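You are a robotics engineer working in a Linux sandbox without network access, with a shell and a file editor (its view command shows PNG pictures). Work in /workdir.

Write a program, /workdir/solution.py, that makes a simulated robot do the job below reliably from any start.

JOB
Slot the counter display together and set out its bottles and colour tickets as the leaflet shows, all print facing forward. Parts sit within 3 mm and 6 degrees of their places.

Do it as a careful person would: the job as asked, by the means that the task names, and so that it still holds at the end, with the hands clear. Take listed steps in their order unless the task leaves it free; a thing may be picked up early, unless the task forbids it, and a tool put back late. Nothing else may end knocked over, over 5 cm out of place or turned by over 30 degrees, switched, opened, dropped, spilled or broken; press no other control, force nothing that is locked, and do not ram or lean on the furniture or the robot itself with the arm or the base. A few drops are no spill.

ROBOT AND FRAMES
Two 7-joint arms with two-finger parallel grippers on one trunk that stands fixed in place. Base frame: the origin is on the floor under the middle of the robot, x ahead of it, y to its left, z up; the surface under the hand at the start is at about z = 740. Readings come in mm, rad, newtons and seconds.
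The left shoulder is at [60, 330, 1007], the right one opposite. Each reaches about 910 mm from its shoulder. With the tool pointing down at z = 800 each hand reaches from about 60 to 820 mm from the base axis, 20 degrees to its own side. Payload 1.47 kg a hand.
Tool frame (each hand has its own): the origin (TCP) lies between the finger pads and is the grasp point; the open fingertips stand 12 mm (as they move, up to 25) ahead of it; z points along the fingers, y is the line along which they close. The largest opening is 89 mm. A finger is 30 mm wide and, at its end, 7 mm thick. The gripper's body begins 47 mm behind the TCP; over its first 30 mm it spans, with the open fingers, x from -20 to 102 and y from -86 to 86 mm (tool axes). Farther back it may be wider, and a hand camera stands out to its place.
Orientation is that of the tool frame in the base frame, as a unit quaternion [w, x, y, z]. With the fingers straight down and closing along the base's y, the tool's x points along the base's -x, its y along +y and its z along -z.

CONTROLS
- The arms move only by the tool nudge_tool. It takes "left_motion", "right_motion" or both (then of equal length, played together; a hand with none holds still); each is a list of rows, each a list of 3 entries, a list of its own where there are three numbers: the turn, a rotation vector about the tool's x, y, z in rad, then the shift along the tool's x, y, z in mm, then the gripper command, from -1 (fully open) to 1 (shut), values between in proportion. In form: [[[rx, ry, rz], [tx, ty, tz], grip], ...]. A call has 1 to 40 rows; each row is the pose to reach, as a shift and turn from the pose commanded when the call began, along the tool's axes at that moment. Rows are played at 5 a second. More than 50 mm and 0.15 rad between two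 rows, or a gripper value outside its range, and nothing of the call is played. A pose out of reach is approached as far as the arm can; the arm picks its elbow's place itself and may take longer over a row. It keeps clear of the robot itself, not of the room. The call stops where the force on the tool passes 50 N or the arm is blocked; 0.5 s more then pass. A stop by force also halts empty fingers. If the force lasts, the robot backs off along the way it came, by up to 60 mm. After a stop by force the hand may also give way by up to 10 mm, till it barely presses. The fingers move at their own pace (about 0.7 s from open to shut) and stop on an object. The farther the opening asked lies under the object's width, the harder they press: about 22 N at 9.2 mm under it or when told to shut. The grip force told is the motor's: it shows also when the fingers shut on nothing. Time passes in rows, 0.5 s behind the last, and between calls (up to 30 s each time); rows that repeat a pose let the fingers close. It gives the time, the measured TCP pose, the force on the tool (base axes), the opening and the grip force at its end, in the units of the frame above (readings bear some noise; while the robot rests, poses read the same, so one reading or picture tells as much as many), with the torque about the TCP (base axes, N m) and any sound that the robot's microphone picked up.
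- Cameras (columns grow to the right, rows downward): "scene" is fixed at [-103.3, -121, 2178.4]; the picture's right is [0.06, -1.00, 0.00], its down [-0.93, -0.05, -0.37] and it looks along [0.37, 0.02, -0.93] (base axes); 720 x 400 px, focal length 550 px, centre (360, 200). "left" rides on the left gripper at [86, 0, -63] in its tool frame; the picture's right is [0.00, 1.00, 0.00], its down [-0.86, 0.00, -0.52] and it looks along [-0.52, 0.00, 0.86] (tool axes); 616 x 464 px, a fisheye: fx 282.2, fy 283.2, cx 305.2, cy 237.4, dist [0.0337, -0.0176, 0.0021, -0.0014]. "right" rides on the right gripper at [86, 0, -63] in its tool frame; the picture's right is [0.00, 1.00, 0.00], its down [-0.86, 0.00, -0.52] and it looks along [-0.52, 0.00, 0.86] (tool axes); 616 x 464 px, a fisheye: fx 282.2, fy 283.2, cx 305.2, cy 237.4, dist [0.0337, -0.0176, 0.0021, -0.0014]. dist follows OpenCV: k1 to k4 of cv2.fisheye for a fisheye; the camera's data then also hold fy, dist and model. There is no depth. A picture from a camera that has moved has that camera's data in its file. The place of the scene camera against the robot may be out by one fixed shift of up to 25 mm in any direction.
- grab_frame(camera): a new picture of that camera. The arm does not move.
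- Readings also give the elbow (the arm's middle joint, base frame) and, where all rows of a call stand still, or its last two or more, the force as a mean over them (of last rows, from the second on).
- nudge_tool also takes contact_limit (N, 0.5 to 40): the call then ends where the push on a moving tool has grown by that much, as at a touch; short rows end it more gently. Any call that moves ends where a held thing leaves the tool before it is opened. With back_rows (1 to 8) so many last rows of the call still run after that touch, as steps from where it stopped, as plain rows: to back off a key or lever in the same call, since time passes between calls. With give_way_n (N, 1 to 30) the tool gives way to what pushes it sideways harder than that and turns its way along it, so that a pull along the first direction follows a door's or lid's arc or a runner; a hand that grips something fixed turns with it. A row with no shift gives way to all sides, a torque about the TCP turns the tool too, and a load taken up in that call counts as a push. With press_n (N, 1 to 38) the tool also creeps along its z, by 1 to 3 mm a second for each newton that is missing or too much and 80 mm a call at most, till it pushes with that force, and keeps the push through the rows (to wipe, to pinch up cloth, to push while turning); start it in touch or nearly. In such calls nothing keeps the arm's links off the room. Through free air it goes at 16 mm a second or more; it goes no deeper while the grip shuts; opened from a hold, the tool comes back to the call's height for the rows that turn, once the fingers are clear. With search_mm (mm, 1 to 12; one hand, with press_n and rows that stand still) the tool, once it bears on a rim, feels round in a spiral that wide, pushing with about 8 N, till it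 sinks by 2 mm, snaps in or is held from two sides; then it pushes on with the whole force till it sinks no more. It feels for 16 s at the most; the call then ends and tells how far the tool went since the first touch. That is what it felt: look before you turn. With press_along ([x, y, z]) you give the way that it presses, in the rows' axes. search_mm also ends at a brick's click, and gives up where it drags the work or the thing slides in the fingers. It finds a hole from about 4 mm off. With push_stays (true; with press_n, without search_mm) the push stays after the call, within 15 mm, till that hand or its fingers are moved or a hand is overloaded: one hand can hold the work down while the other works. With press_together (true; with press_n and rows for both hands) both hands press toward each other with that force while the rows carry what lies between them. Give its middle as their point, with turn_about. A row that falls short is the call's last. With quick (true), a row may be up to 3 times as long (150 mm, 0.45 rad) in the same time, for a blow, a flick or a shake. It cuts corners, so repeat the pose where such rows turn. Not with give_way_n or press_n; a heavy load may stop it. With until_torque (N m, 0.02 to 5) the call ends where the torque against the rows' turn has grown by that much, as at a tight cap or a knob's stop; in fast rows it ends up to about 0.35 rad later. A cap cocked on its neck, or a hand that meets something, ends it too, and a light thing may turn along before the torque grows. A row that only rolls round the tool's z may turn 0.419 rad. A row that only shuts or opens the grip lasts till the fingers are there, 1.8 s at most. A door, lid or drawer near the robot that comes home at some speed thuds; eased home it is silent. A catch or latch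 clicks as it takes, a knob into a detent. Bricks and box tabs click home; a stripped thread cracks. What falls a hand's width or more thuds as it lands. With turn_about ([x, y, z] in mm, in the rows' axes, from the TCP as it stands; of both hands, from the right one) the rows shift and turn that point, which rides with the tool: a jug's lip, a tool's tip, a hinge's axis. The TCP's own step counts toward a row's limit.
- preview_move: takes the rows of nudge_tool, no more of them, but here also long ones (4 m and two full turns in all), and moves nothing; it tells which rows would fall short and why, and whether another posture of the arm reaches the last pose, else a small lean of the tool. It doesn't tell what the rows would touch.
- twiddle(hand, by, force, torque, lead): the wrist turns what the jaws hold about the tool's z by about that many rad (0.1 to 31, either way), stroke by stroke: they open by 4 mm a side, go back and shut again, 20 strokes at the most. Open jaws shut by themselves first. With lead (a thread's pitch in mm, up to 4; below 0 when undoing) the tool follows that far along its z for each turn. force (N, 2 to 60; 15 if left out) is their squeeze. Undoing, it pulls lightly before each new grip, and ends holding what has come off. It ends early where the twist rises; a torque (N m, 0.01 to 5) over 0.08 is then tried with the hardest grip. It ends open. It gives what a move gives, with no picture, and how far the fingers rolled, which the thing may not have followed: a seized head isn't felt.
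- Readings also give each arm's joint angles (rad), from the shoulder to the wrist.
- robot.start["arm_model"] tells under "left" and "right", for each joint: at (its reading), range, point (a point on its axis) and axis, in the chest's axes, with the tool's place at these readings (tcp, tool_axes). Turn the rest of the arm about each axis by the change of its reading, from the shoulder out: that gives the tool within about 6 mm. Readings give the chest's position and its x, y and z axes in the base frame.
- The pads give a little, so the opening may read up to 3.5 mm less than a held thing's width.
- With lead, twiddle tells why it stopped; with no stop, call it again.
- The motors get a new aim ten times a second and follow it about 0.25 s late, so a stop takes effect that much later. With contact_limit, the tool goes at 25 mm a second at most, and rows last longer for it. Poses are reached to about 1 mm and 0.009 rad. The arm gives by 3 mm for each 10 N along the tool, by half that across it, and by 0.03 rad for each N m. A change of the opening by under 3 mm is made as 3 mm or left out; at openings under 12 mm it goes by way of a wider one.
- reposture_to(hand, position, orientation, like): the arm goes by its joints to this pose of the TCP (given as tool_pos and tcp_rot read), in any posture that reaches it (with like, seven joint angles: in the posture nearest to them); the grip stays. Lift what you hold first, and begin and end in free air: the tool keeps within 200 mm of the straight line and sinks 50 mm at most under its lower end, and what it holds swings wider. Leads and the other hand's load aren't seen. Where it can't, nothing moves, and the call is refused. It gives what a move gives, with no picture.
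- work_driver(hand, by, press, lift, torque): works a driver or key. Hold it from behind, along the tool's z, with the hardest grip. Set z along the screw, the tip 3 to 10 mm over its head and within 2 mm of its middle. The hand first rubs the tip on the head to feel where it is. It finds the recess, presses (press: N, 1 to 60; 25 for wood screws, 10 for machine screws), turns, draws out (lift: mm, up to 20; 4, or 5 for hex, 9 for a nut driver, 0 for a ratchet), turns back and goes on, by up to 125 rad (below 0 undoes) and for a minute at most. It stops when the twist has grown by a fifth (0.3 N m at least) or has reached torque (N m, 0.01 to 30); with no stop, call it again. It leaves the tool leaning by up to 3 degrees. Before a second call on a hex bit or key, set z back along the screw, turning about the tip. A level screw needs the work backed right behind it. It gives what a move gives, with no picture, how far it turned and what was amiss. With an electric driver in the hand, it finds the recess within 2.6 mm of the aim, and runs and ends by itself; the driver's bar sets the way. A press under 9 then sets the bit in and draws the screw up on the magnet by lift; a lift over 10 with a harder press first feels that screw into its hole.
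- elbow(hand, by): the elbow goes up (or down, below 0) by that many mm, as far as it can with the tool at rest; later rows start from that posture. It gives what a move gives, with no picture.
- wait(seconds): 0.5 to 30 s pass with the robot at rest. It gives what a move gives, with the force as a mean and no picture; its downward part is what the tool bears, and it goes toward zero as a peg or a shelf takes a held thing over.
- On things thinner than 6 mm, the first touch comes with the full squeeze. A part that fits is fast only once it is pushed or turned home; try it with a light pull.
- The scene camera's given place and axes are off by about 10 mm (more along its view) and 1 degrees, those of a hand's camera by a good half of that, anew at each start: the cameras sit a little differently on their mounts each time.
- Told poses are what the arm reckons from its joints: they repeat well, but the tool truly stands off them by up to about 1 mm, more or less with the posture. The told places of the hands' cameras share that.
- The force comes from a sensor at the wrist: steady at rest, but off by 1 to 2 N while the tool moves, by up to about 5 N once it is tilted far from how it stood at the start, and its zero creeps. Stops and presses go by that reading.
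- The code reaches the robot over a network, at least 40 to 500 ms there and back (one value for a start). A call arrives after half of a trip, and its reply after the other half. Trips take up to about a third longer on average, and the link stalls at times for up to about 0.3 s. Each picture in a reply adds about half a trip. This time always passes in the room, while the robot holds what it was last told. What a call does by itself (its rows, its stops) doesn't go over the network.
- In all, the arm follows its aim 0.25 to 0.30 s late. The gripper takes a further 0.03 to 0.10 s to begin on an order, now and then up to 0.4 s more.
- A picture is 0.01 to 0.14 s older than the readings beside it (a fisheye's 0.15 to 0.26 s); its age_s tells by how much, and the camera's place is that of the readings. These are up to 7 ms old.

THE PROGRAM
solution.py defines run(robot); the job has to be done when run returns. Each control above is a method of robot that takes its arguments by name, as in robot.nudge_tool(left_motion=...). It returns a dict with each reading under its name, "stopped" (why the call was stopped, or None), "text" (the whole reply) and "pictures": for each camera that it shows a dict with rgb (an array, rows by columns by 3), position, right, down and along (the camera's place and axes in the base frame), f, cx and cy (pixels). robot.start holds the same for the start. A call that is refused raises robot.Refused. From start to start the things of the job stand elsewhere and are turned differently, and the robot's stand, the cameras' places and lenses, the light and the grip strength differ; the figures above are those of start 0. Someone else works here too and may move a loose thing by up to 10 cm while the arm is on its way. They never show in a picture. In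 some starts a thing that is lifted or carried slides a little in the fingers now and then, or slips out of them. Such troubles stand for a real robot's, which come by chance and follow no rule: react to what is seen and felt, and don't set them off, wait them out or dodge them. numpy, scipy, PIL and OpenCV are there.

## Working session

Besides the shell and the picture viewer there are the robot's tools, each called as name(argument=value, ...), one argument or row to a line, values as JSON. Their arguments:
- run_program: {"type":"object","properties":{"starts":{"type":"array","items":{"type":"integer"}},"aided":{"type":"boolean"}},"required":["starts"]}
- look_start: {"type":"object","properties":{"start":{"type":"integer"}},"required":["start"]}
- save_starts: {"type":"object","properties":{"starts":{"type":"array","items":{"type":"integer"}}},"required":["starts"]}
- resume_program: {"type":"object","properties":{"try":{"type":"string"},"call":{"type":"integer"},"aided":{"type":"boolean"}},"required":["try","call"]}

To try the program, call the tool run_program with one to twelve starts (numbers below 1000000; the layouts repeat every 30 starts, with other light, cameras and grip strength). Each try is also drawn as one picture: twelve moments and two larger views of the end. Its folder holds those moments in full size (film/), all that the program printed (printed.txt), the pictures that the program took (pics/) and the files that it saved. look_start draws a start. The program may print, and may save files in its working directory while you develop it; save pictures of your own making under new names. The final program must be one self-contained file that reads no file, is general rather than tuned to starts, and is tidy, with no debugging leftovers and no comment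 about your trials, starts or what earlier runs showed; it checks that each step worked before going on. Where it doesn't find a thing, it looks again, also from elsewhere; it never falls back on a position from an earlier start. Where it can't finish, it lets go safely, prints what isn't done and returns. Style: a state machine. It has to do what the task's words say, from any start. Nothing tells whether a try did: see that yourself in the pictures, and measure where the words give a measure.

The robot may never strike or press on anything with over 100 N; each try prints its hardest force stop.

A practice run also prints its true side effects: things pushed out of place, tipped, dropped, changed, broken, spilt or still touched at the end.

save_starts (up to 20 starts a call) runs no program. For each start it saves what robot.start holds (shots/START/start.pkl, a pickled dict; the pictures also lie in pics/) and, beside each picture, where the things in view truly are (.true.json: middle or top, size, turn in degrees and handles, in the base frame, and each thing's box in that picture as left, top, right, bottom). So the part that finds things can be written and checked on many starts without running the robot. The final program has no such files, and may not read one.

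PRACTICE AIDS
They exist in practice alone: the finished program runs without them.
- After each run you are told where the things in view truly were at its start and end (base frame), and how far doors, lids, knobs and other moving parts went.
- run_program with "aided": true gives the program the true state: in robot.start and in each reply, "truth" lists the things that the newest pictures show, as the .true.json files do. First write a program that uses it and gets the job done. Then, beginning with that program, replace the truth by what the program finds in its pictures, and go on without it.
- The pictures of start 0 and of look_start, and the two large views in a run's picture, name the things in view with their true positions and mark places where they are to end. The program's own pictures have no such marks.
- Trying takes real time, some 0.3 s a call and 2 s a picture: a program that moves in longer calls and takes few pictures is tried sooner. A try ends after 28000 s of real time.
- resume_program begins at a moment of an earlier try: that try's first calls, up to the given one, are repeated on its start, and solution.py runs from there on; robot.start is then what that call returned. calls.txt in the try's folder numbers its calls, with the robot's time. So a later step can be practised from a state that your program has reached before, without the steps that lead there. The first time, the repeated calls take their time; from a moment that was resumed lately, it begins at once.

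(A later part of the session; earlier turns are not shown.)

```bash
cd /workdir; cat src/b_vision.py
```

```text
# ---------------------------------------------------------------- pictures

# Hue, its spread (degrees), and the least saturation of each colour.
HUES = {'teal': (177, 22, .25), 'green': (135, 30, .13), 'pink': (350, 20, .14), 'gold': (40, 13, .4),
        'cream': (45, 20, .1), 'amber': (15, 14, .4), 'blue': (230, 16, .38)}
VIEW_DOUBT = np.array([.45, .45, .45, .0013, .0013, .0013])
MOUNT_DOUBT = np.array([6, 6, 6, .012, .012, .012])


class Camera:
    """What is learnt about a hand camera: how it sits on its mount, and its colour cast."""

    def __init__(self, picture):
        self.mount = np.eye(4)
        self.balance_on(picture)

    def balance_on(self, picture):
        pixels = picture['rgb'].reshape(-1, 3)[::7].astype(float)
        pixels = pixels[(pixels.max(1) < 250) & (pixels.min(1) > .6 * pixels.max(1))]
        light = pixels[pixels.sum(1) > np.percentile(pixels.sum(1), 80)]
        cast = np.median(light / light.mean(1, keepdims=True), axis=0)
        self.balance = (np.array([1.02, 1.005, .975]) / cast).astype(np.float32)


class View:
    """A fisheye picture, with the robot's parts that stood in the way when it was taken."""

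    def __init__(self, picture, camera, robot_boxes):
        u, _, v = np.linalg.svd(np.array([picture['right'], picture['down'], picture['along']], float).T)
        self.told, self.camera = frame(picture['position'], u @ v), camera
        self.robot_boxes = np.array([box for box in robot_boxes if not inside(self.told[None, :3, 3], grown(box[None], 10))[0]])
        self.focal, self.centre = np.array([picture['f'], picture['fy']]), np.array([picture['cx'], picture['cy']])
        self.lens, self.error = picture['dist'], np.eye(4)
        rgb = cv2.GaussianBlur(picture['rgb'].astype(np.float32), (0, 0), .7)
        clipped = ramp(rgb, 232, 250)
        rgb *= camera.balance
        rgb += (rgb.max(2, keepdims=True) - rgb) * clipped
        self.rgb, self.matches = rgb / np.float32(np.percentile(rgb[::4, ::4].mean(2), 92)), {}
        self.glare = clipped.max(2)

    @property
    def pose(self):
        return self.told @ self.camera.mount @ self.error

    def project(self, points):
        local = carried(inverse(self.pose), points)
        radius = np.hypot(local[..., 0], local[..., 1]) + 1e-9
        angle = np.arctan2(radius, local[..., 2])
        square, k = np.minimum(angle, 1.4) ** 2, self.lens
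        bent = angle * (1 + square * (k[0] + square * (k[1] + square * (k[2] + square * k[3]))))
        return local[..., :2] * (bent / radius)[..., None] * self.focal + self.centre

    def shows(self, pixels):
        size = np.array(self.rgb.shape[1::-1])
        return ((pixels > 5) & (pixels < size - 6)).all(-1) & (np.linalg.norm(pixels - self.centre, axis=-1) < 300)

    def match(self, colour):
        """How well each pixel agrees with a colour, from 0 to 1."""
        if colour not in self.matches:
            hue, saturation, value = cv2.split(cv2.cvtColor(self.rgb, cv2.COLOR_RGB2HSV))
            if colour == 'white':
                match = ramp(saturation, .32, .2) * ramp(value, .15, .3)
                match *= ramp((self.rgb[..., 2] - self.rgb[..., 0]) / (value + .01), .13, .06)
            elif colour == 'black':
                match = ramp(value, .42, .22) * ramp(saturation * value, .09, .05)
            else:
                middle, width, least = HUES[colour]
                match = ramp(abs(wrapped(hue - middle)), 1.4 * width, .8 * width) * ramp(saturation, .7 * least, 1.2 * least)
                match *= ramp(saturation * value, .015, .035)
                if colour == 'cream':
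                    match = np.maximum(match * ramp(value, .25, .4), .7 * self.glare) * ramp(saturation, .55, .42)
            self.matches[colour] = match.astype(np.float32)
        return self.matches[colour]

    def matching(self, colours, pixels):
        """Agreement at pixels whose first index runs along colours."""
        result = np.zeros(pixels.shape[:-1], np.float32)
        for colour in set(colours):
            result[colours == colour] = sample(self.match(colour), pixels[colours == colour])
        return result


def sample(image, pixels):
    flat = pixels.reshape(-1, 2).astype(np.float32)
    padded = np.zeros((len(flat) // 1024 + 1, 1024, 2), np.float32)
    padded.reshape(-1, 2)[:len(flat)] = flat
    values = cv2.remap(image, padded, None, cv2.INTER_LINEAR)
    return values.reshape(-1, *image.shape[2:])[:len(flat)].reshape(pixels.shape[:-1] + image.shape[2:])


def contrast(one, other):
    return np.linalg.norm(one - other, axis=-1) / (.35 + (one + other).mean(-1) / 2)


def visible(view, thing, others):
    """The outline of a thing as far as a view can show it: wires, points, normals."""
    eye = view.pose[:3, 3]
    points, normals, counts = thing.shape.outline(carried(inverse(thing.pose), eye))
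    points, normals = carried(thing.pose, points), normals @ thing.pose[:3, :3].T
    wires = np.nonzero(counts & view.shows(view.project(points)))[0]
    points, normals = points[wires], normals[wires]
    free = ~hidden(eye, points, joined(placed(thing.pose, thing.shape.core), grown(view.robot_boxes, 1.5)))
    forward = points + 2 * unit(eye - points)
    free &= ~hidden(eye, forward, others) & ~hidden(eye, forward - 1.5 * normals, others)
    return wires[free], points[free], normals[free]


def trace(view, thing, others, reach):
    """Looks for the thing's edge across its expected outline, up to reach steps either way.

    A step is a pixel, or more where the thing is near or round. Edges that have the thing's colour
    inside are preferred, but others count too, since glossy faces mirror what is near them.
    """
    wires, points, normals = visible(view, thing, others)
    pixels, colours, radius = view.project(points), thing.shape.colours[wires], thing.shape.radius[wires, None]
    per_mm = (view.project(points + .1 * normals) - pixels) / .1
    size = np.clip(np.linalg.norm(per_mm, axis=1, keepdims=True) * np.where(radius > 3, .9, .45), 1, 2.2)
    across, steps = unit(per_mm), np.arange(-reach - 3, reach + 3.1, .5)
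    line = pixels[:, None] + steps[:, None] * (across * size)[:, None]
    rgb, match = sample(view.rgb, line), view.matching(colours, line)
    deep = view.matching(colours, view.project(points - np.minimum(radius, 8) * normals))[:, None] * (radius > 3)

    def part(values, offset):
        return values[:, 6 + offset:len(steps) - 6 + offset]

    below, here, above = (np.linalg.norm(part(rgb, k + 1) - part(rgb, k - 1), axis=-1) for k in (-1, 0, 1))
    within, without = np.maximum(part(match, -3) + part(match, -5), 1.2 * deep) / 2, (part(match, 3) + part(match, 5)) / 2
    strength = contrast(part(rgb, -3), part(rgb, 3))
    worth = (here >= below) & (here > above) & (strength > np.where(within > .35, .06, .1))
    merit = worth * np.maximum(within * (1 - .75 * without), .15) * strength / (strength + .25) * np.exp(-.5 * (steps[6:-6] / reach) ** 2)
    rows, best = np.arange(len(wires)), merit.argmax(1)
    a, b, c = below[rows, best], here[rows, best], above[rows, best]
    offset = steps[6 + best] + .25 * np.clip((c - a) / (2 * b - a - c + 1e-9), -1, 1)
    found, trust = merit[rows, best] > 0, np.where(within[rows, best] > .35, 1, .5)
    edges = carried(inverse(thing.pose), points), normals, pixels + offset[:, None] * across * size, across / size, trust
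    return len(wires), *(values[found] for values in edges)


def fit(views, doubts, surroundings, reaches=(6, 4, 2.5, 2), pivots=None, mounts=False):
    """Moves things so that their outlines agree with the views.

    doubts gives for each thing how far it may be off (three shifts, three turns) about its pivot,
    which is its own pose unless pivots names another. surroundings(thing) gives what may hide it.
    With mounts the cameras' seats are fitted too. Returns, for each thing, how many points of its
    outline were found, and how many should be visible.
    """
    things, cameras = list(doubts), list(dict.fromkeys(view.camera for view in views)) if mounts else []
    slot = {item: slice(6 * k, 6 * k + 6) for k, item in enumerate([*things, *views, *cameras])}
    doubt = np.concatenate([*[doubts[thing] for thing in things], *[VIEW_DOUBT] * len(views), *[MOUNT_DOUBT] * len(cameras)])
    pivot = {thing: screw(unscrew((pivots or {}).get(thing, thing.pose))) for thing in things}
    rest = {thing: screw(unscrew(inverse(pivot[thing]) @ thing.pose)) for thing in things}
    seats, state = {camera: camera.mount for camera in cameras}, np.zeros(len(doubt))
    for view in views:
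        view.error = np.eye(4)

    def leverage(pose, points, slopes):
        return np.hstack([slopes @ pose[:3, :3], np.cross(points - pose[:3, 3], slopes) @ pose[:3, :3]])

    for reach in reaches:
        traces = {}
        for thing in things:
            others = surroundings(thing)
            traces.update({(thing, view): trace(view, thing, others, reach) for view in views})
        for width in (.6 * reach, .35 * reach, .2 * reach, .2 * reach):
            matrix, pull, hits = np.diag(doubt ** -2.), -state / doubt ** 2, dict.fromkeys(things, 0)
            for (thing, view), (_, local, normals, seen, across, trust) in traces.items():
                points = carried(thing.pose, local)
                pixels = view.project(points)
                miss = ((seen - pixels) * across).sum(1)
                slopes = normals * ((view.project(points + .1 * normals) - pixels) * across).sum(1, keepdims=True) / .1
                rows = np.zeros((len(points), len(doubt)))
                rows[:, slot[thing]] = leverage(pivot[thing] @ screw(state[slot[thing]]), points, slopes)
                rows[:, slot[view]] = -leverage(view.pose, points, slopes)
                if mounts:
                    rows[:, slot[view.camera]] = rows[:, slot[view]]
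                weights = trust / (1 + (miss / width) ** 2) / max(1, reach / 2.5) ** 2
                matrix += rows.T @ (rows * weights[:, None])
                pull += rows.T @ (miss * weights)
                hits[thing] += trust[abs(miss) < 1.1].sum()
            state += np.linalg.solve(matrix, pull)
            for thing in things:
                thing.pose = pivot[thing] @ screw(state[slot[thing]]) @ rest[thing]
            for view in views:
                view.error = screw(state[slot[view]])
            for camera in cameras:
                camera.mount = seats[camera] @ screw(state[slot[camera]])
    return {thing: (hits[thing], sum(traces[thing, view][0] for view in views)) for thing in things}


def share_of(hits, count):
    """The share of an outline that was found, marked down where little of it shows."""
    return hits / (count + 8)


def sweep(views, thing, poses, depth, others):
    """Scores many poses of a thing: its colour depth mm inside the outline, and a change across it."""
    shape, axes, places = thing.shape, poses[:, :3, :3], poses[:, None, :3, 3]
    some = np.random.default_rng(0).permutation(len(shape.points))[:150]
    gained, asked = np.zeros(len(poses)), np.zeros(len(poses))
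    for view in views:
        eye = view.pose[:3, 3]
        points, normals, counts = shape.outline(((eye - places) @ axes)[:, 0], some)
        points, normals = points @ axes.transpose(0, 2, 1) + places, normals @ axes.transpose(0, 2, 1)
        which, wires = np.nonzero(counts)
        points, normals = points[which, wires], normals[which, wires]
        inner, outer = view.project(points - depth * normals), view.project(points + depth * normals)
        free = view.shows(inner) & view.shows(outer)
        cells, back = np.unique(np.round(points[free] / 8).astype(np.int64) @ [1, 1 << 12, 1 << 24], True, True)[1:]
        probes = points[free][cells]
        free[free] = ~hidden(eye, probes + 12 * unit(eye - probes), joined(others, view.robot_boxes))[back]
        which, colours, inner, outer = which[free], shape.colours[some][wires[free]], inner[free], outer[free]
        change = contrast(sample(view.rgb, inner), sample(view.rgb, outer))
        score = view.matching(colours, inner) * (1 - .3 * view.matching(colours, outer)) * change / (change + .1)
        gained += np.bincount(which, score, len(poses))
        asked += np.bincount(which, minlength=len(poses))
    return gained / (asked + .15 * asked.max() + 1)


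def tinted(views, colour, points):
    """Which points show the colour, with some edge near by, in most of the views that reach them."""
    agree, shown = np.zeros(len(points)), np.zeros(len(points))
    for view in views:
        pixels = view.project(points)
        free = view.shows(pixels) & ~hidden(view.pose[:3, 3], points, view.robot_boxes)
        edges = cv2.morphologyEx(view.rgb.mean(2), cv2.MORPH_GRADIENT, np.ones((3, 3))) > .06
        likely = cv2.dilate(view.match(colour), np.ones((5, 5))) * cv2.dilate(edges.astype(np.uint8), np.ones((61, 61)))
        agree += free * sample(likely, pixels)
        shown += free
    return agree > .55 * np.maximum(shown, 1)


def likeliest(views, thing, poses, depth, others, count):
    """The best few of the poses, no two alike."""
    scores = np.concatenate([np.zeros(0)] + [sweep(views, thing, poses[k:k + 3000], depth, others)
                                             for k in range(0, len(poses), 3000)])
    middles, best = poses[:, :3, :3] @ thing.shape.middle + poses[:, :3, 3], []
    while len(best) < count and len(scores) and scores.max() > .12:
        k = scores.argmax()
        best.append(poses[k])
        alike = (np.linalg.norm(middles - middles[k], axis=1) < 4 * depth) & ((poses * poses[k])[:, :3, :3].sum((1, 2)) > 2.5)
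        scores[alike] = 0
    return best


def lattice(origin, xs, ys, attitudes=(np.eye(4),)):
    """Every attitude at every point of a grid in the x-y plane of origin."""
    poses = np.tile(np.array(attitudes)[:, None], (1, len(xs) * len(ys), 1, 1))
    poses[..., :2, 3] += np.array(np.meshgrid(xs, ys)).reshape(2, -1).T
    return origin @ poses.reshape(-1, 4, 4)


def around(half, step):
    return np.arange(-half, half + step / 2, step)
```

```bash
cd /workdir; cat src/c_arm.py src/d_plan.py
```

```text
# ---------------------------------------------------------------- the arms

class Trouble(Exception):
    """A step did not work as planned."""


DOWN = frame(axes=np.diag([-1., 1, -1]))
CAMERA_PLACE = np.array([86., 0, -63])
UPPER_ARM, FOREARM, STRETCH_LIMIT, ELBOW_PLAY = 297.7, 351.2, 645., 55.
TRAVEL_GAP, TRAVEL_STEP, SAG = 12., 32., 24.
PALM = blocks((-22, 35, -54, 54, -80, -46), (-37, 37, -50, 50, -150, -80), (-58, -33, -25, 25, -118, -80),
              (73, 112, -14, 14, -97, -62), (35, 112, -12, 12, -160, -90), (-46, 46, -56, 46, -305, -150))


def attitude(yaw, lean=0.):
    """The tool pointing down, leaning about its closing axis (above 0 lifts the camera) and turned."""
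    return turn('z', yaw) @ turn('y', lean) @ DOWN


def tip_length(opening):
    return np.sqrt(55 ** 2 - (opening / 2 - 9) ** 2) - 29.9


def hand_boxes(opening):
    """The hand in the tool's frame; the first four boxes are the fingers' ends."""
    half, tip = opening / 2, tip_length(opening)
    swing = np.arcsin((half - 9) / 55) + np.radians(28)
    wide, high = 36.5 + 51 * np.sin(swing), 51 * np.cos(swing) - 91
    parts = [(15, half, half + 7, tip - 12, tip), (16, half, half + 12.5, tip - 38, tip - 12),
             (10, half + 2, half + 22, tip - 52, tip - 38), (16, half + 4, half + 33, -76, tip - 52),
             (8, 20, (half + 33 + wide) / 2, -80, (tip - 54 + high + 9) / 2), (8, 20, wide, -95, high + 8)]
    return joined(blocks(*[(-x, x, s * a, s * b, c, d) for x, a, b, c, d in parts for s in (-1, 1)]), PALM)


def line(start, end, step, spin=None):
    """Evenly spaced poses after start up to end; spin is the turn about the vertical on the way."""
    spin = wrapped(heading(end) - heading(start)) if spin is None else spin
    first, last = ((turn('z', -heading(pose)) @ pose)[:3, :3] for pose in (start, end))
    tilt, way = Rotation.from_matrix(first.T @ last).as_rotvec(), end[:3, 3] - start[:3, 3]
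    count = int(max(np.linalg.norm(way) / step, (abs(np.radians(spin)) + np.linalg.norm(tilt)) / .11)) + 1
    return [frame(start[:3, 3] + way * s) @ turn('z', heading(start) + spin * s) @ frame(axes=first) @ screw(np.r_[0, 0, 0, tilt * s])
            for s in np.arange(1, count + 1) / count]


class Link:
    """The robot's controls, with the newest readings kept."""

    def __init__(self, robot):
        self.robot, self.reading = robot, robot.start

    def call(self, control, **arguments):
        try:
            reply = getattr(self.robot, control)(**arguments)
        except self.robot.Refused as refusal:
            raise Trouble(f'{control} was refused: {refusal}')
        if 'left_tool_pos' in reply:
            self.reading = reply
        DEV.call(control, arguments, reply)  #DEV
        return reply


class Arm:
    """One arm: its readings, what it can reach, the room it takes up, and its moves."""

    def __init__(self, link, name):
        self.link, self.name, self.side = link, name, 1 if name == 'left' else -1
        self.model = {key: np.array(value) for key, value in link.robot.start['arm_model'][name].items()}
        self.chest = frame(link.reading['chest position'])
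        self.shoulder = carried(self.chest, self.model['point'][0])
        self.camera = Camera(link.robot.start['pictures'][name])
        self.rest = frame(self.shoulder + [265, 0, 110]) @ attitude(180)
        self.asked_opening, self.asked_axes = 89., self.pose[:3, :3]
        self.load, self.grip, self.width, self.sag, self.snags = None, None, 0., 0., []

    def read(self, key):
        return self.link.reading[f'{self.name}_{key}']

    @property
    def pose(self):
        w, x, y, z = self.read('tcp_rot')
        return frame(self.read('tool_pos'), Rotation.from_quat([x, y, z, w]).as_matrix())

    def joints(self, pose):
        """The arm with its elbow on top: the tool's root, the wrist, the elbow, and the forearm's two axes."""
        tool = pose[..., :3, 2]
        cuff = pose[..., :3, 3] - 247 * tool
        forearm = unit(cuff - self.shoulder) + [0, 0, .3]
        for _ in range(5):
            wrist = cuff - 76 * square_to(tool, forearm)
            along = unit(wrist - self.shoulder)
            span, up = dot(wrist - self.shoulder, along), square_to(along, np.array([0, 0, 1]))
            ahead = (span ** 2 + UPPER_ARM ** 2 - FOREARM ** 2) / (2 * span)
            height = np.sqrt(np.maximum(UPPER_ARM ** 2 - ahead ** 2, 0))
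            slope = np.arctan2(height, span - ahead) + .2225
            forearm = along * np.cos(slope) - up * np.sin(slope)
        return cuff, wrist, self.shoulder + along * ahead + up * height, forearm, -along * np.sin(slope) - up * np.cos(slope)

    def posture(self, pose):
        """The arm's stretch, and the wrist's twist, bend and roll; the roll cannot pass 0 or 360 degrees."""
        cuff, wrist, _, forearm, under = self.joints(pose)
        x, y, z = (pose[..., :3, k] for k in range(3))
        twist, bend = (np.arccos(np.clip(cosine, -1, 1)) for cosine in (dot(square_to(forearm, z), under), dot(forearm, z)))
        roll = np.arctan2(dot(wrist - cuff, y), dot(wrist - cuff, x)) % (2 * np.pi)
        return np.linalg.norm(wrist - self.shoulder, axis=-1), *(np.degrees(angle[..., 0]) for angle in (twist, bend, roll))

    def off_limits(self, pose):
        """Whether the hand would be too near the trunk, or where it has lately been stopped."""
        place = pose[..., :3, 3]
        near = np.minimum(place[..., 0] - 200, place[..., 0] - 247 * pose[..., 0, 2] - 130) < 0
        return near | (np.linalg.norm(place[..., None, :] - np.reshape(self.snags, (-1, 3)), axis=-1) < 20).any(-1)

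    def strain(self, pose):
        """How awkward a pose is; infinite where the arm cannot take it."""
        stretch, twist, bend, roll = self.posture(pose)
        slack = 180 - abs(roll - 180)
        possible = (stretch > 160) & (stretch < STRETCH_LIMIT) & (twist < 85) & (bend > 10) & (slack > 14) & ~self.off_limits(pose)
        excesses = (stretch - 612) / 16, (260 - stretch) / 40, (twist - 45) / 20, (30 - bend) / 10, (40 - slack) / 14
        return np.where(possible, (np.maximum(excesses, 0) ** 2).sum(0), np.inf)[()]

    def bearing(self, point):
        return np.degrees(np.arctan2(point[1] - self.shoulder[1], point[0] - self.shoulder[0]))

    def eased(self, pose):
        """The pose, tilted toward the shoulder if that brings it into reach."""
        toward = self.bearing(pose[:3, 3])
        for degrees in (0, 2, 4, 7, 10, 14, 18):
            tilted = frame(pose[:3, 3]) @ turn('z', toward) @ turn('y', -degrees) @ turn('z', -toward) @ frame(axes=pose[:3, :3])
            if self.posture(tilted)[0] < STRETCH_LIMIT - 3:
                return tilted
        return pose

    def links(self, tool, wrist, elbow, play=0.):
        """Boxes round the wrist, the forearm, the upper arm, and the elbow's housing, which stands out to the side."""
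        cuff, out = tool[:3, 3] - 247 * tool[:3, 2], self.side * unit(np.cross(elbow - self.shoulder, wrist - self.shoulder))
        hinge, housing = self.side * unit(np.cross(tool[:3, 2], cuff - wrist)), elbow + out * (68 + play / 2)
        return joined(bar(cuff, wrist, hinge, 140, 92), bar(wrist + 24 * hinge, elbow + 24 * hinge, hinge, 156, 95),
                      bar(elbow, self.shoulder, out, 130 + 2 * play, 110), bar(housing, housing + .2 * (wrist - elbow), out, 136 + play, 96))

    def links_at(self, angles):
        tool, points, _ = self.chain(angles)
        return self.links(tool, points[4], points[3])

    def boxes(self, pose=None, opening=None):
        """The hand and arm as they stand, or as they would stand at a pose."""
        links = self.links_at(self.read('joint angles')) if pose is None else self.links(pose, *self.joints(pose)[1:3], ELBOW_PLAY / 2)
        return joined(placed(self.pose if pose is None else pose, hand_boxes(self.read('opening') if opening is None else opening)), links)

    def gap(self, pose, obstacles, opening=None, some=slice(None)):
        """The room that the arm, or some of its boxes, would have at a pose; a load may hang lower by its sag."""
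        load = [placed(raised(pose, -sag) @ inverse(self.grip), self.load.shape.boxes) for sag in (0, self.sag)] if self.load else []
        return clearance(joined(self.boxes(pose, opening)[some], *load), obstacles)

    def go(self, goal, obstacles, opening=None):
        """Goes to the goal if there is a clear way, and tells whether there was."""
        legs = self.route(goal, obstacles, max(self.read('opening'), opening or 0))
        if legs:
            self.asked_opening = opening or self.asked_opening
            self.follow(legs, obstacles)
        return bool(legs)

    def route(self, goal, obstacles, opening):
        """Legs of poses that lead to the goal clear of the obstacles, or None."""
        start = self.pose
        _, twist, bend, roll = self.posture(start)
        most_twist, least_bend, least_slack = max(92, twist + 3), min(8, bend - 2), min(12, 178 - abs(roll - 180))

        def gap(pose):
            return self.gap(pose, obstacles, opening)

        def leg(first, last, step=TRAVEL_STEP):
            """The straight way between two poses; it may be as tight as they are only near them."""
            spin = wrapped(heading(last) - heading(first))
            spin += 360 * round((self.posture(last)[3] - self.posture(first)[3] - spin) / 360)
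            poses = line(first, last, step, spin)
            stretch, twist, bend, roll = self.posture(np.array(poses))
            possible = (stretch > 155) & (stretch < STRETCH_LIMIT + 3) & (twist < most_twist) & (bend > least_bend)
            possible[1:] &= ~self.off_limits(np.array(poses))[1:]
            if not possible.all() or abs(roll - 180).max() > 180 - least_slack or abs(np.diff(roll)).max(initial=0) > 30:
                return None
            before, after = gap(first) - 2, gap(last) - 2
            clear = all(gap(pose) >= min(TRAVEL_GAP, before + k, after + len(poses) - k) for k, pose in enumerate(poses[:-1]))
            return poses if clear else None

        def exits(pose):
            """Chains of ever higher poses that lead away from a pose."""
            chains = [[pose]]
            for height in (30, 35, 40, 45, 50, 60):
                last = chains[-1][-1]
                higher = max((self.eased(shift(-back, 0, height) @ last) for back in (0, 12)), key=lambda pose: min(gap(pose), 16))
                if gap(higher) < min(TRAVEL_GAP, gap(last) - 1) or not leg(last, higher):
                    break
                chains.append(chains[-1] + [higher])
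            return chains

        def stitched(up, vias, down):
            stops = [up[-1], *vias, down[-1]]
            rise, fall = ([pose for a, b in zip(chain, chain[1:]) for pose in line(a, b, 20)] for chain in (up, down[::-1]))
            return [poses for poses in (rise, *map(leg, stops, stops[1:]), fall) if poses]

        ups, downs = ([chain for chain in chains if gap(chain[-1]) >= TRAVEL_GAP] or chains[-1:] for chains in map(exits, (start, goal)))
        pairs = sorted(itertools.product(ups, downs), key=lambda pair: len(pair[0] + pair[1]) + abs(pair[0][-1][2, 3] - pair[1][-1][2, 3]) / 60)
        for up, down in pairs[:16] + pairs[16:][-1:]:
            if leg(up[-1], down[-1]):
                return stitched(up, [], down)
        chance, outward, inward = np.random.default_rng(0), *([(chain, []) for chain in chains[::-2]] for chains in (ups, downs))
        for count in range(120):
            place = chance.dirichlet((1, 1, 1)) @ np.array([start, goal, self.rest])[:, :3, 3] + chance.normal(0, 30 + count, 3)
            via = frame((*place[:2], chance.uniform(930, 1200))) @ attitude(self.bearing(place) + chance.uniform(40, 320))
            if self.strain(via) < 3 and gap(via) >= TRAVEL_GAP:
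                out = next(((up, vias + [via]) for up, vias in outward[:7] if leg((up + vias)[-1], via)), None)
                back = next(((down, [via] + vias) for down, vias in inward[:7] if leg(via, (vias + down[-1:])[0])), None)
                if out and back:
                    return stitched(out[0], out[1] + back[1][1:], back[0])
                outward, inward = outward + [out] * bool(out), inward + [back] * bool(back)
        return None

    def play(self, poses, **options):
        """Sends poses as rows. Returns why the arm stopped early, or None."""
        while poses:
            origin = self.pose
            if apart(origin, frame(axes=self.asked_axes))[1] < .7:
                origin[:3, :3] = self.asked_axes
            rows = [unscrew(inverse(origin) @ pose) for pose in poses[:40]]
            rows = list(itertools.takewhile(lambda row: np.linalg.norm(row[3:]) < 1.9, rows))
            command = float(np.clip(1 - 2 * self.asked_opening / 89, -1, 1))
            motion = [[row[3:].tolist(), row[:3].tolist(), command] for row in rows]
            stopped = self.link.call('nudge_tool', **{f'{self.name}_motion': motion}, **options)['stopped']
            self.asked_axes = (self.pose if stopped else poses[len(rows) - 1])[:3, :3]
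            if self.load:
                self.load.pose = self.pose @ inverse(self.grip)
                if not self.holds():
                    raise Trouble(f'the {self.load.name} left the fingers')
            if stopped:
                return stopped
            distance, angle = apart(self.pose, poses[len(rows) - 1])
            if distance > 10 or angle > 2.5:
                return 'it fell short'
            poses = poses[len(rows):]
        return None

    def holds(self):
        return self.read('opening') > max(1.5, self.width - 6)

    def chain(self, angles):
        """The tool's pose, and a point and the axis of each joint, at some joint angles."""
        pose, points, axes = self.chest, [], []
        for point, axis, angle in zip(self.model['point'], self.model['axis'], angles - self.model['at']):
            points.append(carried(pose, point))
            axes.append(pose[:3, :3] @ axis)
            pose = pose @ frame(point) @ screw(np.r_[0, 0, 0, axis * angle]) @ frame(-point)
        return pose @ frame(self.model['tcp'], self.model['tool_axes'].T), np.array(points), np.array(axes)

    def nearer(self, angles, goal, free=np.ones(7)):
        """The least change of the free joints that brings the tool to the goal, to first order."""
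        pose, points, axes = self.chain(angles)
        miss = np.r_[(goal - pose)[:3, 3] / 300, unscrew(goal @ inverse(pose))[3:]]
        change = np.linalg.pinv(np.hstack([np.cross(axes, pose[:3, 3] - points) / 300, axes]) * free[:, None], .003).T @ miss
        return angles + change / max(1, abs(change).max() / .4)

    def swing(self, angles):
        """How far the elbow has left its place on top; at 1 it has used up its play."""
        pose, points, _ = self.chain(angles)
        return max(np.linalg.norm(self.joints(pose)[2] - points[3]) / ELBOW_PLAY, abs(angles[2]))

    def playable(self, poses, obstacles):
        """How many of the poses the arm can pass before its elbow swings out too far, or toward an obstacle."""
        angles = np.array(self.read('joint angles'))
        most, least = max(.85, self.swing(angles) + .2), min(15, clearance(self.links_at(angles)[1:], obstacles) - 1)
        for count, pose in enumerate(poses):
            angles = self.nearer(self.nearer(angles, pose), pose)
            if self.swing(angles) > most or clearance(self.links_at(angles)[1:], obstacles) < least:
                return count
        return len(poses)

    def follow(self, legs, obstacles):
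        """Plays legs through free air, stopping to set the elbow upright where it would swing out."""
        for poses in legs:
            while poses:
                count = self.playable(poses, obstacles)
                if count < len(poses) and self.swing(np.array(self.read('joint angles'))) > (.5 if count else .2):
                    if self.gap(self.pose, obstacles, some=slice(-3)) > 20:
                        self.straighten(frame(self.pose[:3, 3], self.asked_axes))
                        count = self.playable(poses, obstacles)
                stopped = self.play(poses[:max(count, 1)])
                if stopped:
                    reached = np.argmin([apart(pose, self.pose)[0] for pose in poses])
                    self.snags.append(poses[min(reached + 1, len(poses) - 1)][:3, 3])
                    raise Trouble(f'the {self.name} arm did not get through: {stopped}')
                poses = poses[max(count, 1):]

    def feel(self, goal, force, step=2.):
        """Moves gently toward the goal. Returns whether something was met."""
        return self.play(line(self.pose, goal, step), contact_limit=force) is not None

    def settle(self, goal):
        """Goes to the goal with a fading wobble, which keeps the wrist's joints from sticking short of it."""
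        wobble = [goal @ screw(np.r_[0, 0, 0, .6 * size, .6 * size, size]) for size in (.024, -.018, .013, -.009, .006, -.003, 0)]
        if self.play(line(self.pose, goal, 10) + wobble):
            raise Trouble(f'the {self.name} hand met something')

    def set_fingers(self, opening, pose=None):
        self.asked_opening = opening
        self.play([frame(self.pose[:3, 3], self.asked_axes) if pose is None else pose] * 4)

    def straighten(self, pose):
        """Goes to a pose in free air by the joints, so that the elbow ends up on top."""
        _, _, bend, roll = self.posture(pose)
        like = np.radians([-self.side * self.bearing(self.joints(pose)[1]), -15, 0, 115, 0, bend, self.side * (roll - 180)])
        for _ in range(14):
            like = self.nearer(like, pose, np.arange(7) != 2)
        x, y, z, w = Rotation.from_matrix(pose[:3, :3]).as_quat().tolist()
        try:
            self.link.call('reposture_to', hand=self.name, position=pose[:3, 3].tolist(), orientation=[w, x, y, z], like=like.tolist())
        except Trouble:
            self.link.call('elbow', hand=self.name, by=300)
        self.asked_axes = self.pose[:3, :3]


# ---------------------------------------------------------------- places and grasps

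class Place:
    """Where a thing goes: its seat in the base's frame, and the things that take it there.

    stages are the heights over the seat at which it has to find its way into something, each with
    the direction in which it can miss: 'x', 'y' or 'xy'. entries are the points of the two side
    panels that it meets first.
    """

    def __init__(self, thing, seat, stages, takers=(), entry=None, final=True):
        self.thing, self.seat, self.stages, self.takers, self.entry, self.final = thing, seat, stages, takers, entry, final
        self.depth, self.tries = stages[0][0] if stages else 0, 0 if final else 1

    def goal(self, base):
        """The seat as the takers stand now."""
        nominal = base.pose @ self.seat
        if self.entry:
            left, right = (carried(inverse(nominal) @ panel.pose, self.entry) for panel in self.takers)
            middle = (left + right) / 2
            yaw = np.degrees(np.arctan2(right[0] - left[0], left[1] - right[1]))
            return nominal @ shift(middle[0], middle[1], middle[2] - self.depth) @ turn('z', yaw)
        if self.takers and self.takers[0].kind == 'tier':
            pockets = carried(self.takers[0].pose, [(0, y, 12 - POCKET_DEPTH) for y in COLUMNS])
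            nominal[:3, 3] = pockets[np.linalg.norm(pockets - nominal[:3, 3], axis=1).argmin()]
        return nominal

    def misfit(self, base):
        """How far the thing is from its seat, in mm and in degrees."""
        off = inverse(base.pose @ self.seat) @ self.thing.pose
        period = 360 / len(spins(self.thing))
        twist = abs((heading(off) + period / 2) % period - period / 2) if period > 90 else 0
        middle = np.array([0, 0, self.thing.shape.height / 2])
        return np.linalg.norm(carried(off, middle) - middle), max(twist, np.degrees(np.arccos(min(1, off[2, 2]))))

    def is_filled(self, base):
        distance, angle = self.misfit(base)
        return distance < 2.8 and angle < 5.5


class Grasp:
    """A way to move a thing: the arm, the tool's pose on the thing, and the poses at both ends."""

    def __init__(self, arm, grip, width, opening, tilt, spin):
        self.arm, self.grip, self.width, self.opening, self.tilt, self.spin = arm, grip, width, opening, tilt, spin
        self.cost = np.inf

    def taking(self, thing):
        return thing.pose @ self.grip @ turn('x', self.tilt)

    def giving(self, goal):
        return goal @ turn('z', self.spin) @ self.grip


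def pinch(point, yaw, lean, width):
    """The tool's pose with the pads on the vertical through point, their lowest corner level with it."""
    pose = attitude(yaw, lean)
    along = -np.clip(lean, -45, 45) / 5
    corner = min((pose[:3, :3] @ [x - along, 0, 0])[2] for x in (-15, 15))
    return frame(np.array(point, float) - [0, 0, corner]) @ pose @ shift(-along, 0, -tip_length(width))


def hold_cost(thing, grip, width):
    """How badly the pads hold a plate: little of it between them, or its weight far to one side."""
    pads = np.array([(x, 0, tip_length(width) - z) for x in around(12, 6) for z in np.arange(3, 38, 6)])
    touching = carried(grip, pads)
    touching = touching[inside(touching, thing.shape.boxes)]
    if len(touching) < 9 or clearance(placed(grip, hand_boxes(width)[8:]), thing.shape.boxes) < 4:
        return np.inf
    lever = np.linalg.norm((touching.mean(0) - thing.shape.middle)[:2])
    return (len(pads) / len(touching) - 1) + (lever / 40) ** 2


def grips(thing):
    """Yields (cost, tool's pose on the thing, width there, opening to come and go with)."""
    height, leans = thing.shape.height, (0, 10, -10, 20, -20, 30, -30, 40, 50, 60, 72, 85)
    if thing.kind in ('panel', 'strip'):
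        if thing.kind == 'panel':
            width, yaws, points = 6, (0, 180), [(x, 0, z) for x in (-2, 10, 22) for z in (46, 58)]
        else:
            bites = {32: (26, 22), 44: (32, 25), 160: (40, 55, 28)}[round(height)]
            width, yaws, points = 4, (90, 270), [(0, y, height - bite) for y in around(75, 15) for bite in bites]
        for point, yaw, lean in itertools.product(points, yaws, leans):
            grip = pinch(point, yaw, lean, width)
            yield hold_cost(thing, grip, width) + (lean / 30) ** 2, grip, width, width + (22 if height > 150 else 14)
    elif thing.kind == 'tier':
        inner = np.sqrt(POCKET_RADIUS[thing.colour] ** 2 - 15 ** 2)
        for side, y, yaw in itertools.product((-1, 1), COLUMNS, (90, 270)):
            yield (y / 50) ** 2, pinch((side * (25 + inner) / 2, y, 12.8 - POCKET_DEPTH), yaw, 0, 25 - inner), 25 - inner, 33 - inner
    elif thing.kind == 'ticket':
        for x, (yaw, lean) in itertools.product((-3, -8), ((0, -8), (0, -14), (0, -22), (180, 30), (180, 40))):
            yield (lean / 25) ** 2 + (x / 8) ** 2, pinch((x, 0, TICKET_DEPTH + 3), yaw, lean, 34), 34, 42
    elif not thing.lies():
        for yaw, lean in itertools.product(range(0, 360, 15), (0, 12, -12, 22, -22, 32, 42, 52)):
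            grip = pinch((0, 0, height - CAP_HEIGHT), yaw, lean, 2 * CAP_RADIUS)
            yield ((lean - 12) / 30) ** 2, grip, 2 * CAP_RADIUS, 2 * CAP_RADIUS + 16
    else:
        up = np.degrees(np.arctan2(thing.pose[2, 1], thing.pose[2, 0]))
        for share, (yaw, sign), lean in itertools.product((.55, .65), ((0, 1), (180, -1)), (45, 55, 65, 73, 80, 88)):
            past = (11 - 15 * np.cos(np.radians(lean))) / np.sin(np.radians(lean))
            grip = shift(0, 0, share * height) @ attitude(up + yaw, sign * lean) @ shift(0, 0, past - tip_length(thing.diameter))
            yield (lean / 60) ** 2 + 1 - share, grip, thing.diameter, thing.diameter + 18


def spins(thing):
    """Turns about its own upright that leave a thing looking the same."""
    return {'bottle': range(0, 360, 15), 'tier': (0, 180)}.get(thing.kind, (0,))


def perch(arm, pose, height, obstacles, opening, gap):
    """A pose about height over another, a little to the front if need be, with room all round; or None."""
    for back, more in ((0, 0), (18, 0), (0, 25), (18, 25), (0, 60), (0, 110)):
        there = arm.eased(shift(-back, 0, height + more) @ pose)
        if arm.strain(there) < np.inf and arm.gap(there, obstacles, opening) >= gap:
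            return there
    return None


def plan_grasps(arms, thing, goal, depth, obstacles, count):
    """The least awkward grasps that are in reach and have room, both at the thing and at its goal."""
    known = {}

    def remembered(function, arm, pose, *more):
        key = function, arm, pose.round(1).tobytes(), more
        if key not in known:
            known[key] = function(arm, pose, *more)
        return known[key]

    def reach(arm, pose, lift):
        return max(arm.strain(pose), arm.strain(raised(pose, lift))) + (max(0, -arm.side * pose[1, 3]) / 130) ** 2

    def tightness(arm, pose, opening):
        around_it = joined(obstacles, *[grown(other.boxes(other.rest), 30) for other in arms if other is not arm])
        gap = min(clearance(arm.boxes(raised(pose, height), opening), around_it) for height in (0, 16, 34))
        return np.inf if gap < -2.5 or not arm.strain(arm.eased(raised(pose, 50))) < np.inf else (max(0, 7 - gap) / 2) ** 2

    options, tilts = [], {'strip': (0, 2, -2, 4, -4), 'tier': (0, 3, -3, 6, -6, 10, -10)}.get(thing.kind, (0,))
    for (cost, grip, width, opening), arm in itertools.product([g for g in grips(thing) if g[0] < np.inf], arms):
        take, tilt = min((reach(arm, Grasp(arm, grip, width, opening, tilt, 0).taking(thing), 14) / 2 + abs(tilt) / 2, tilt) for tilt in tilts)
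        for spin in spins(thing) if take < np.inf else ():
            grasp = Grasp(arm, grip, width, opening, tilt, spin)
            swing = abs(wrapped(heading(grasp.giving(goal)) - heading(grasp.taking(thing))))
            options.append((cost + take + remembered(reach, arm, grasp.giving(goal), depth + 18) + swing / 150, grasp))
    best = []
    for cost, grasp in sorted(options, key=lambda option: option[0]):
        if cost == np.inf or len(best) >= count and cost >= best[count - 1].cost:
            break
        cost += remembered(tightness, grasp.arm, grasp.giving(goal), grasp.width + 5)
        cost += remembered(tightness, grasp.arm, grasp.taking(thing), grasp.opening) if cost < np.inf else 0
        if cost < np.inf:
            grasp.cost = cost
            best = sorted(best + [grasp], key=lambda grasp: grasp.cost)
    return best[:count]


def viewpoints(arm, focus, azimuth, slope, distance, roll=None):
    """Tool poses whose camera sees the focus, best first: looking along azimuth, slope degrees down."""
    wish = carried(turn('z', azimuth) @ turn('y', slope), (1, 0, 0))
    roll, leeway, options = (arm.posture(arm.pose)[3], 150, []) if roll is None else (roll, 12, [])
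    for yaw, lean in itertools.product(range(0, 360, 15), (-48, -36, -24, -12, 0, 15, 30, 45, 60)):
        pose = attitude(yaw, lean)
        for aside, dip in itertools.product((0, -22, 22), (-15, 3)):
            ray = carried(pose @ turn('y', dip) @ turn('x', aside), (0, 0, 1))
            off = np.degrees(np.arccos(min(1, ray @ wish)))
            for scale in (1, 1.25, 1.55, 1.95) if off < 42 else ():
                there = frame(focus - ray * distance * scale - pose[:3, :3] @ CAMERA_PLACE) @ pose
                options.append(((off / 14) ** 2 + (aside / 30) ** 2 + .4 * (dip > 0) + 4 * (scale - 1), there))
    costs, poses = map(np.array, zip(*options))
    costs += 2.5 * arm.strain(poses) + abs(arm.posture(poses)[3] - roll) / leeway
    return poses[costs.argsort()[:np.isfinite(costs).sum()]]
```

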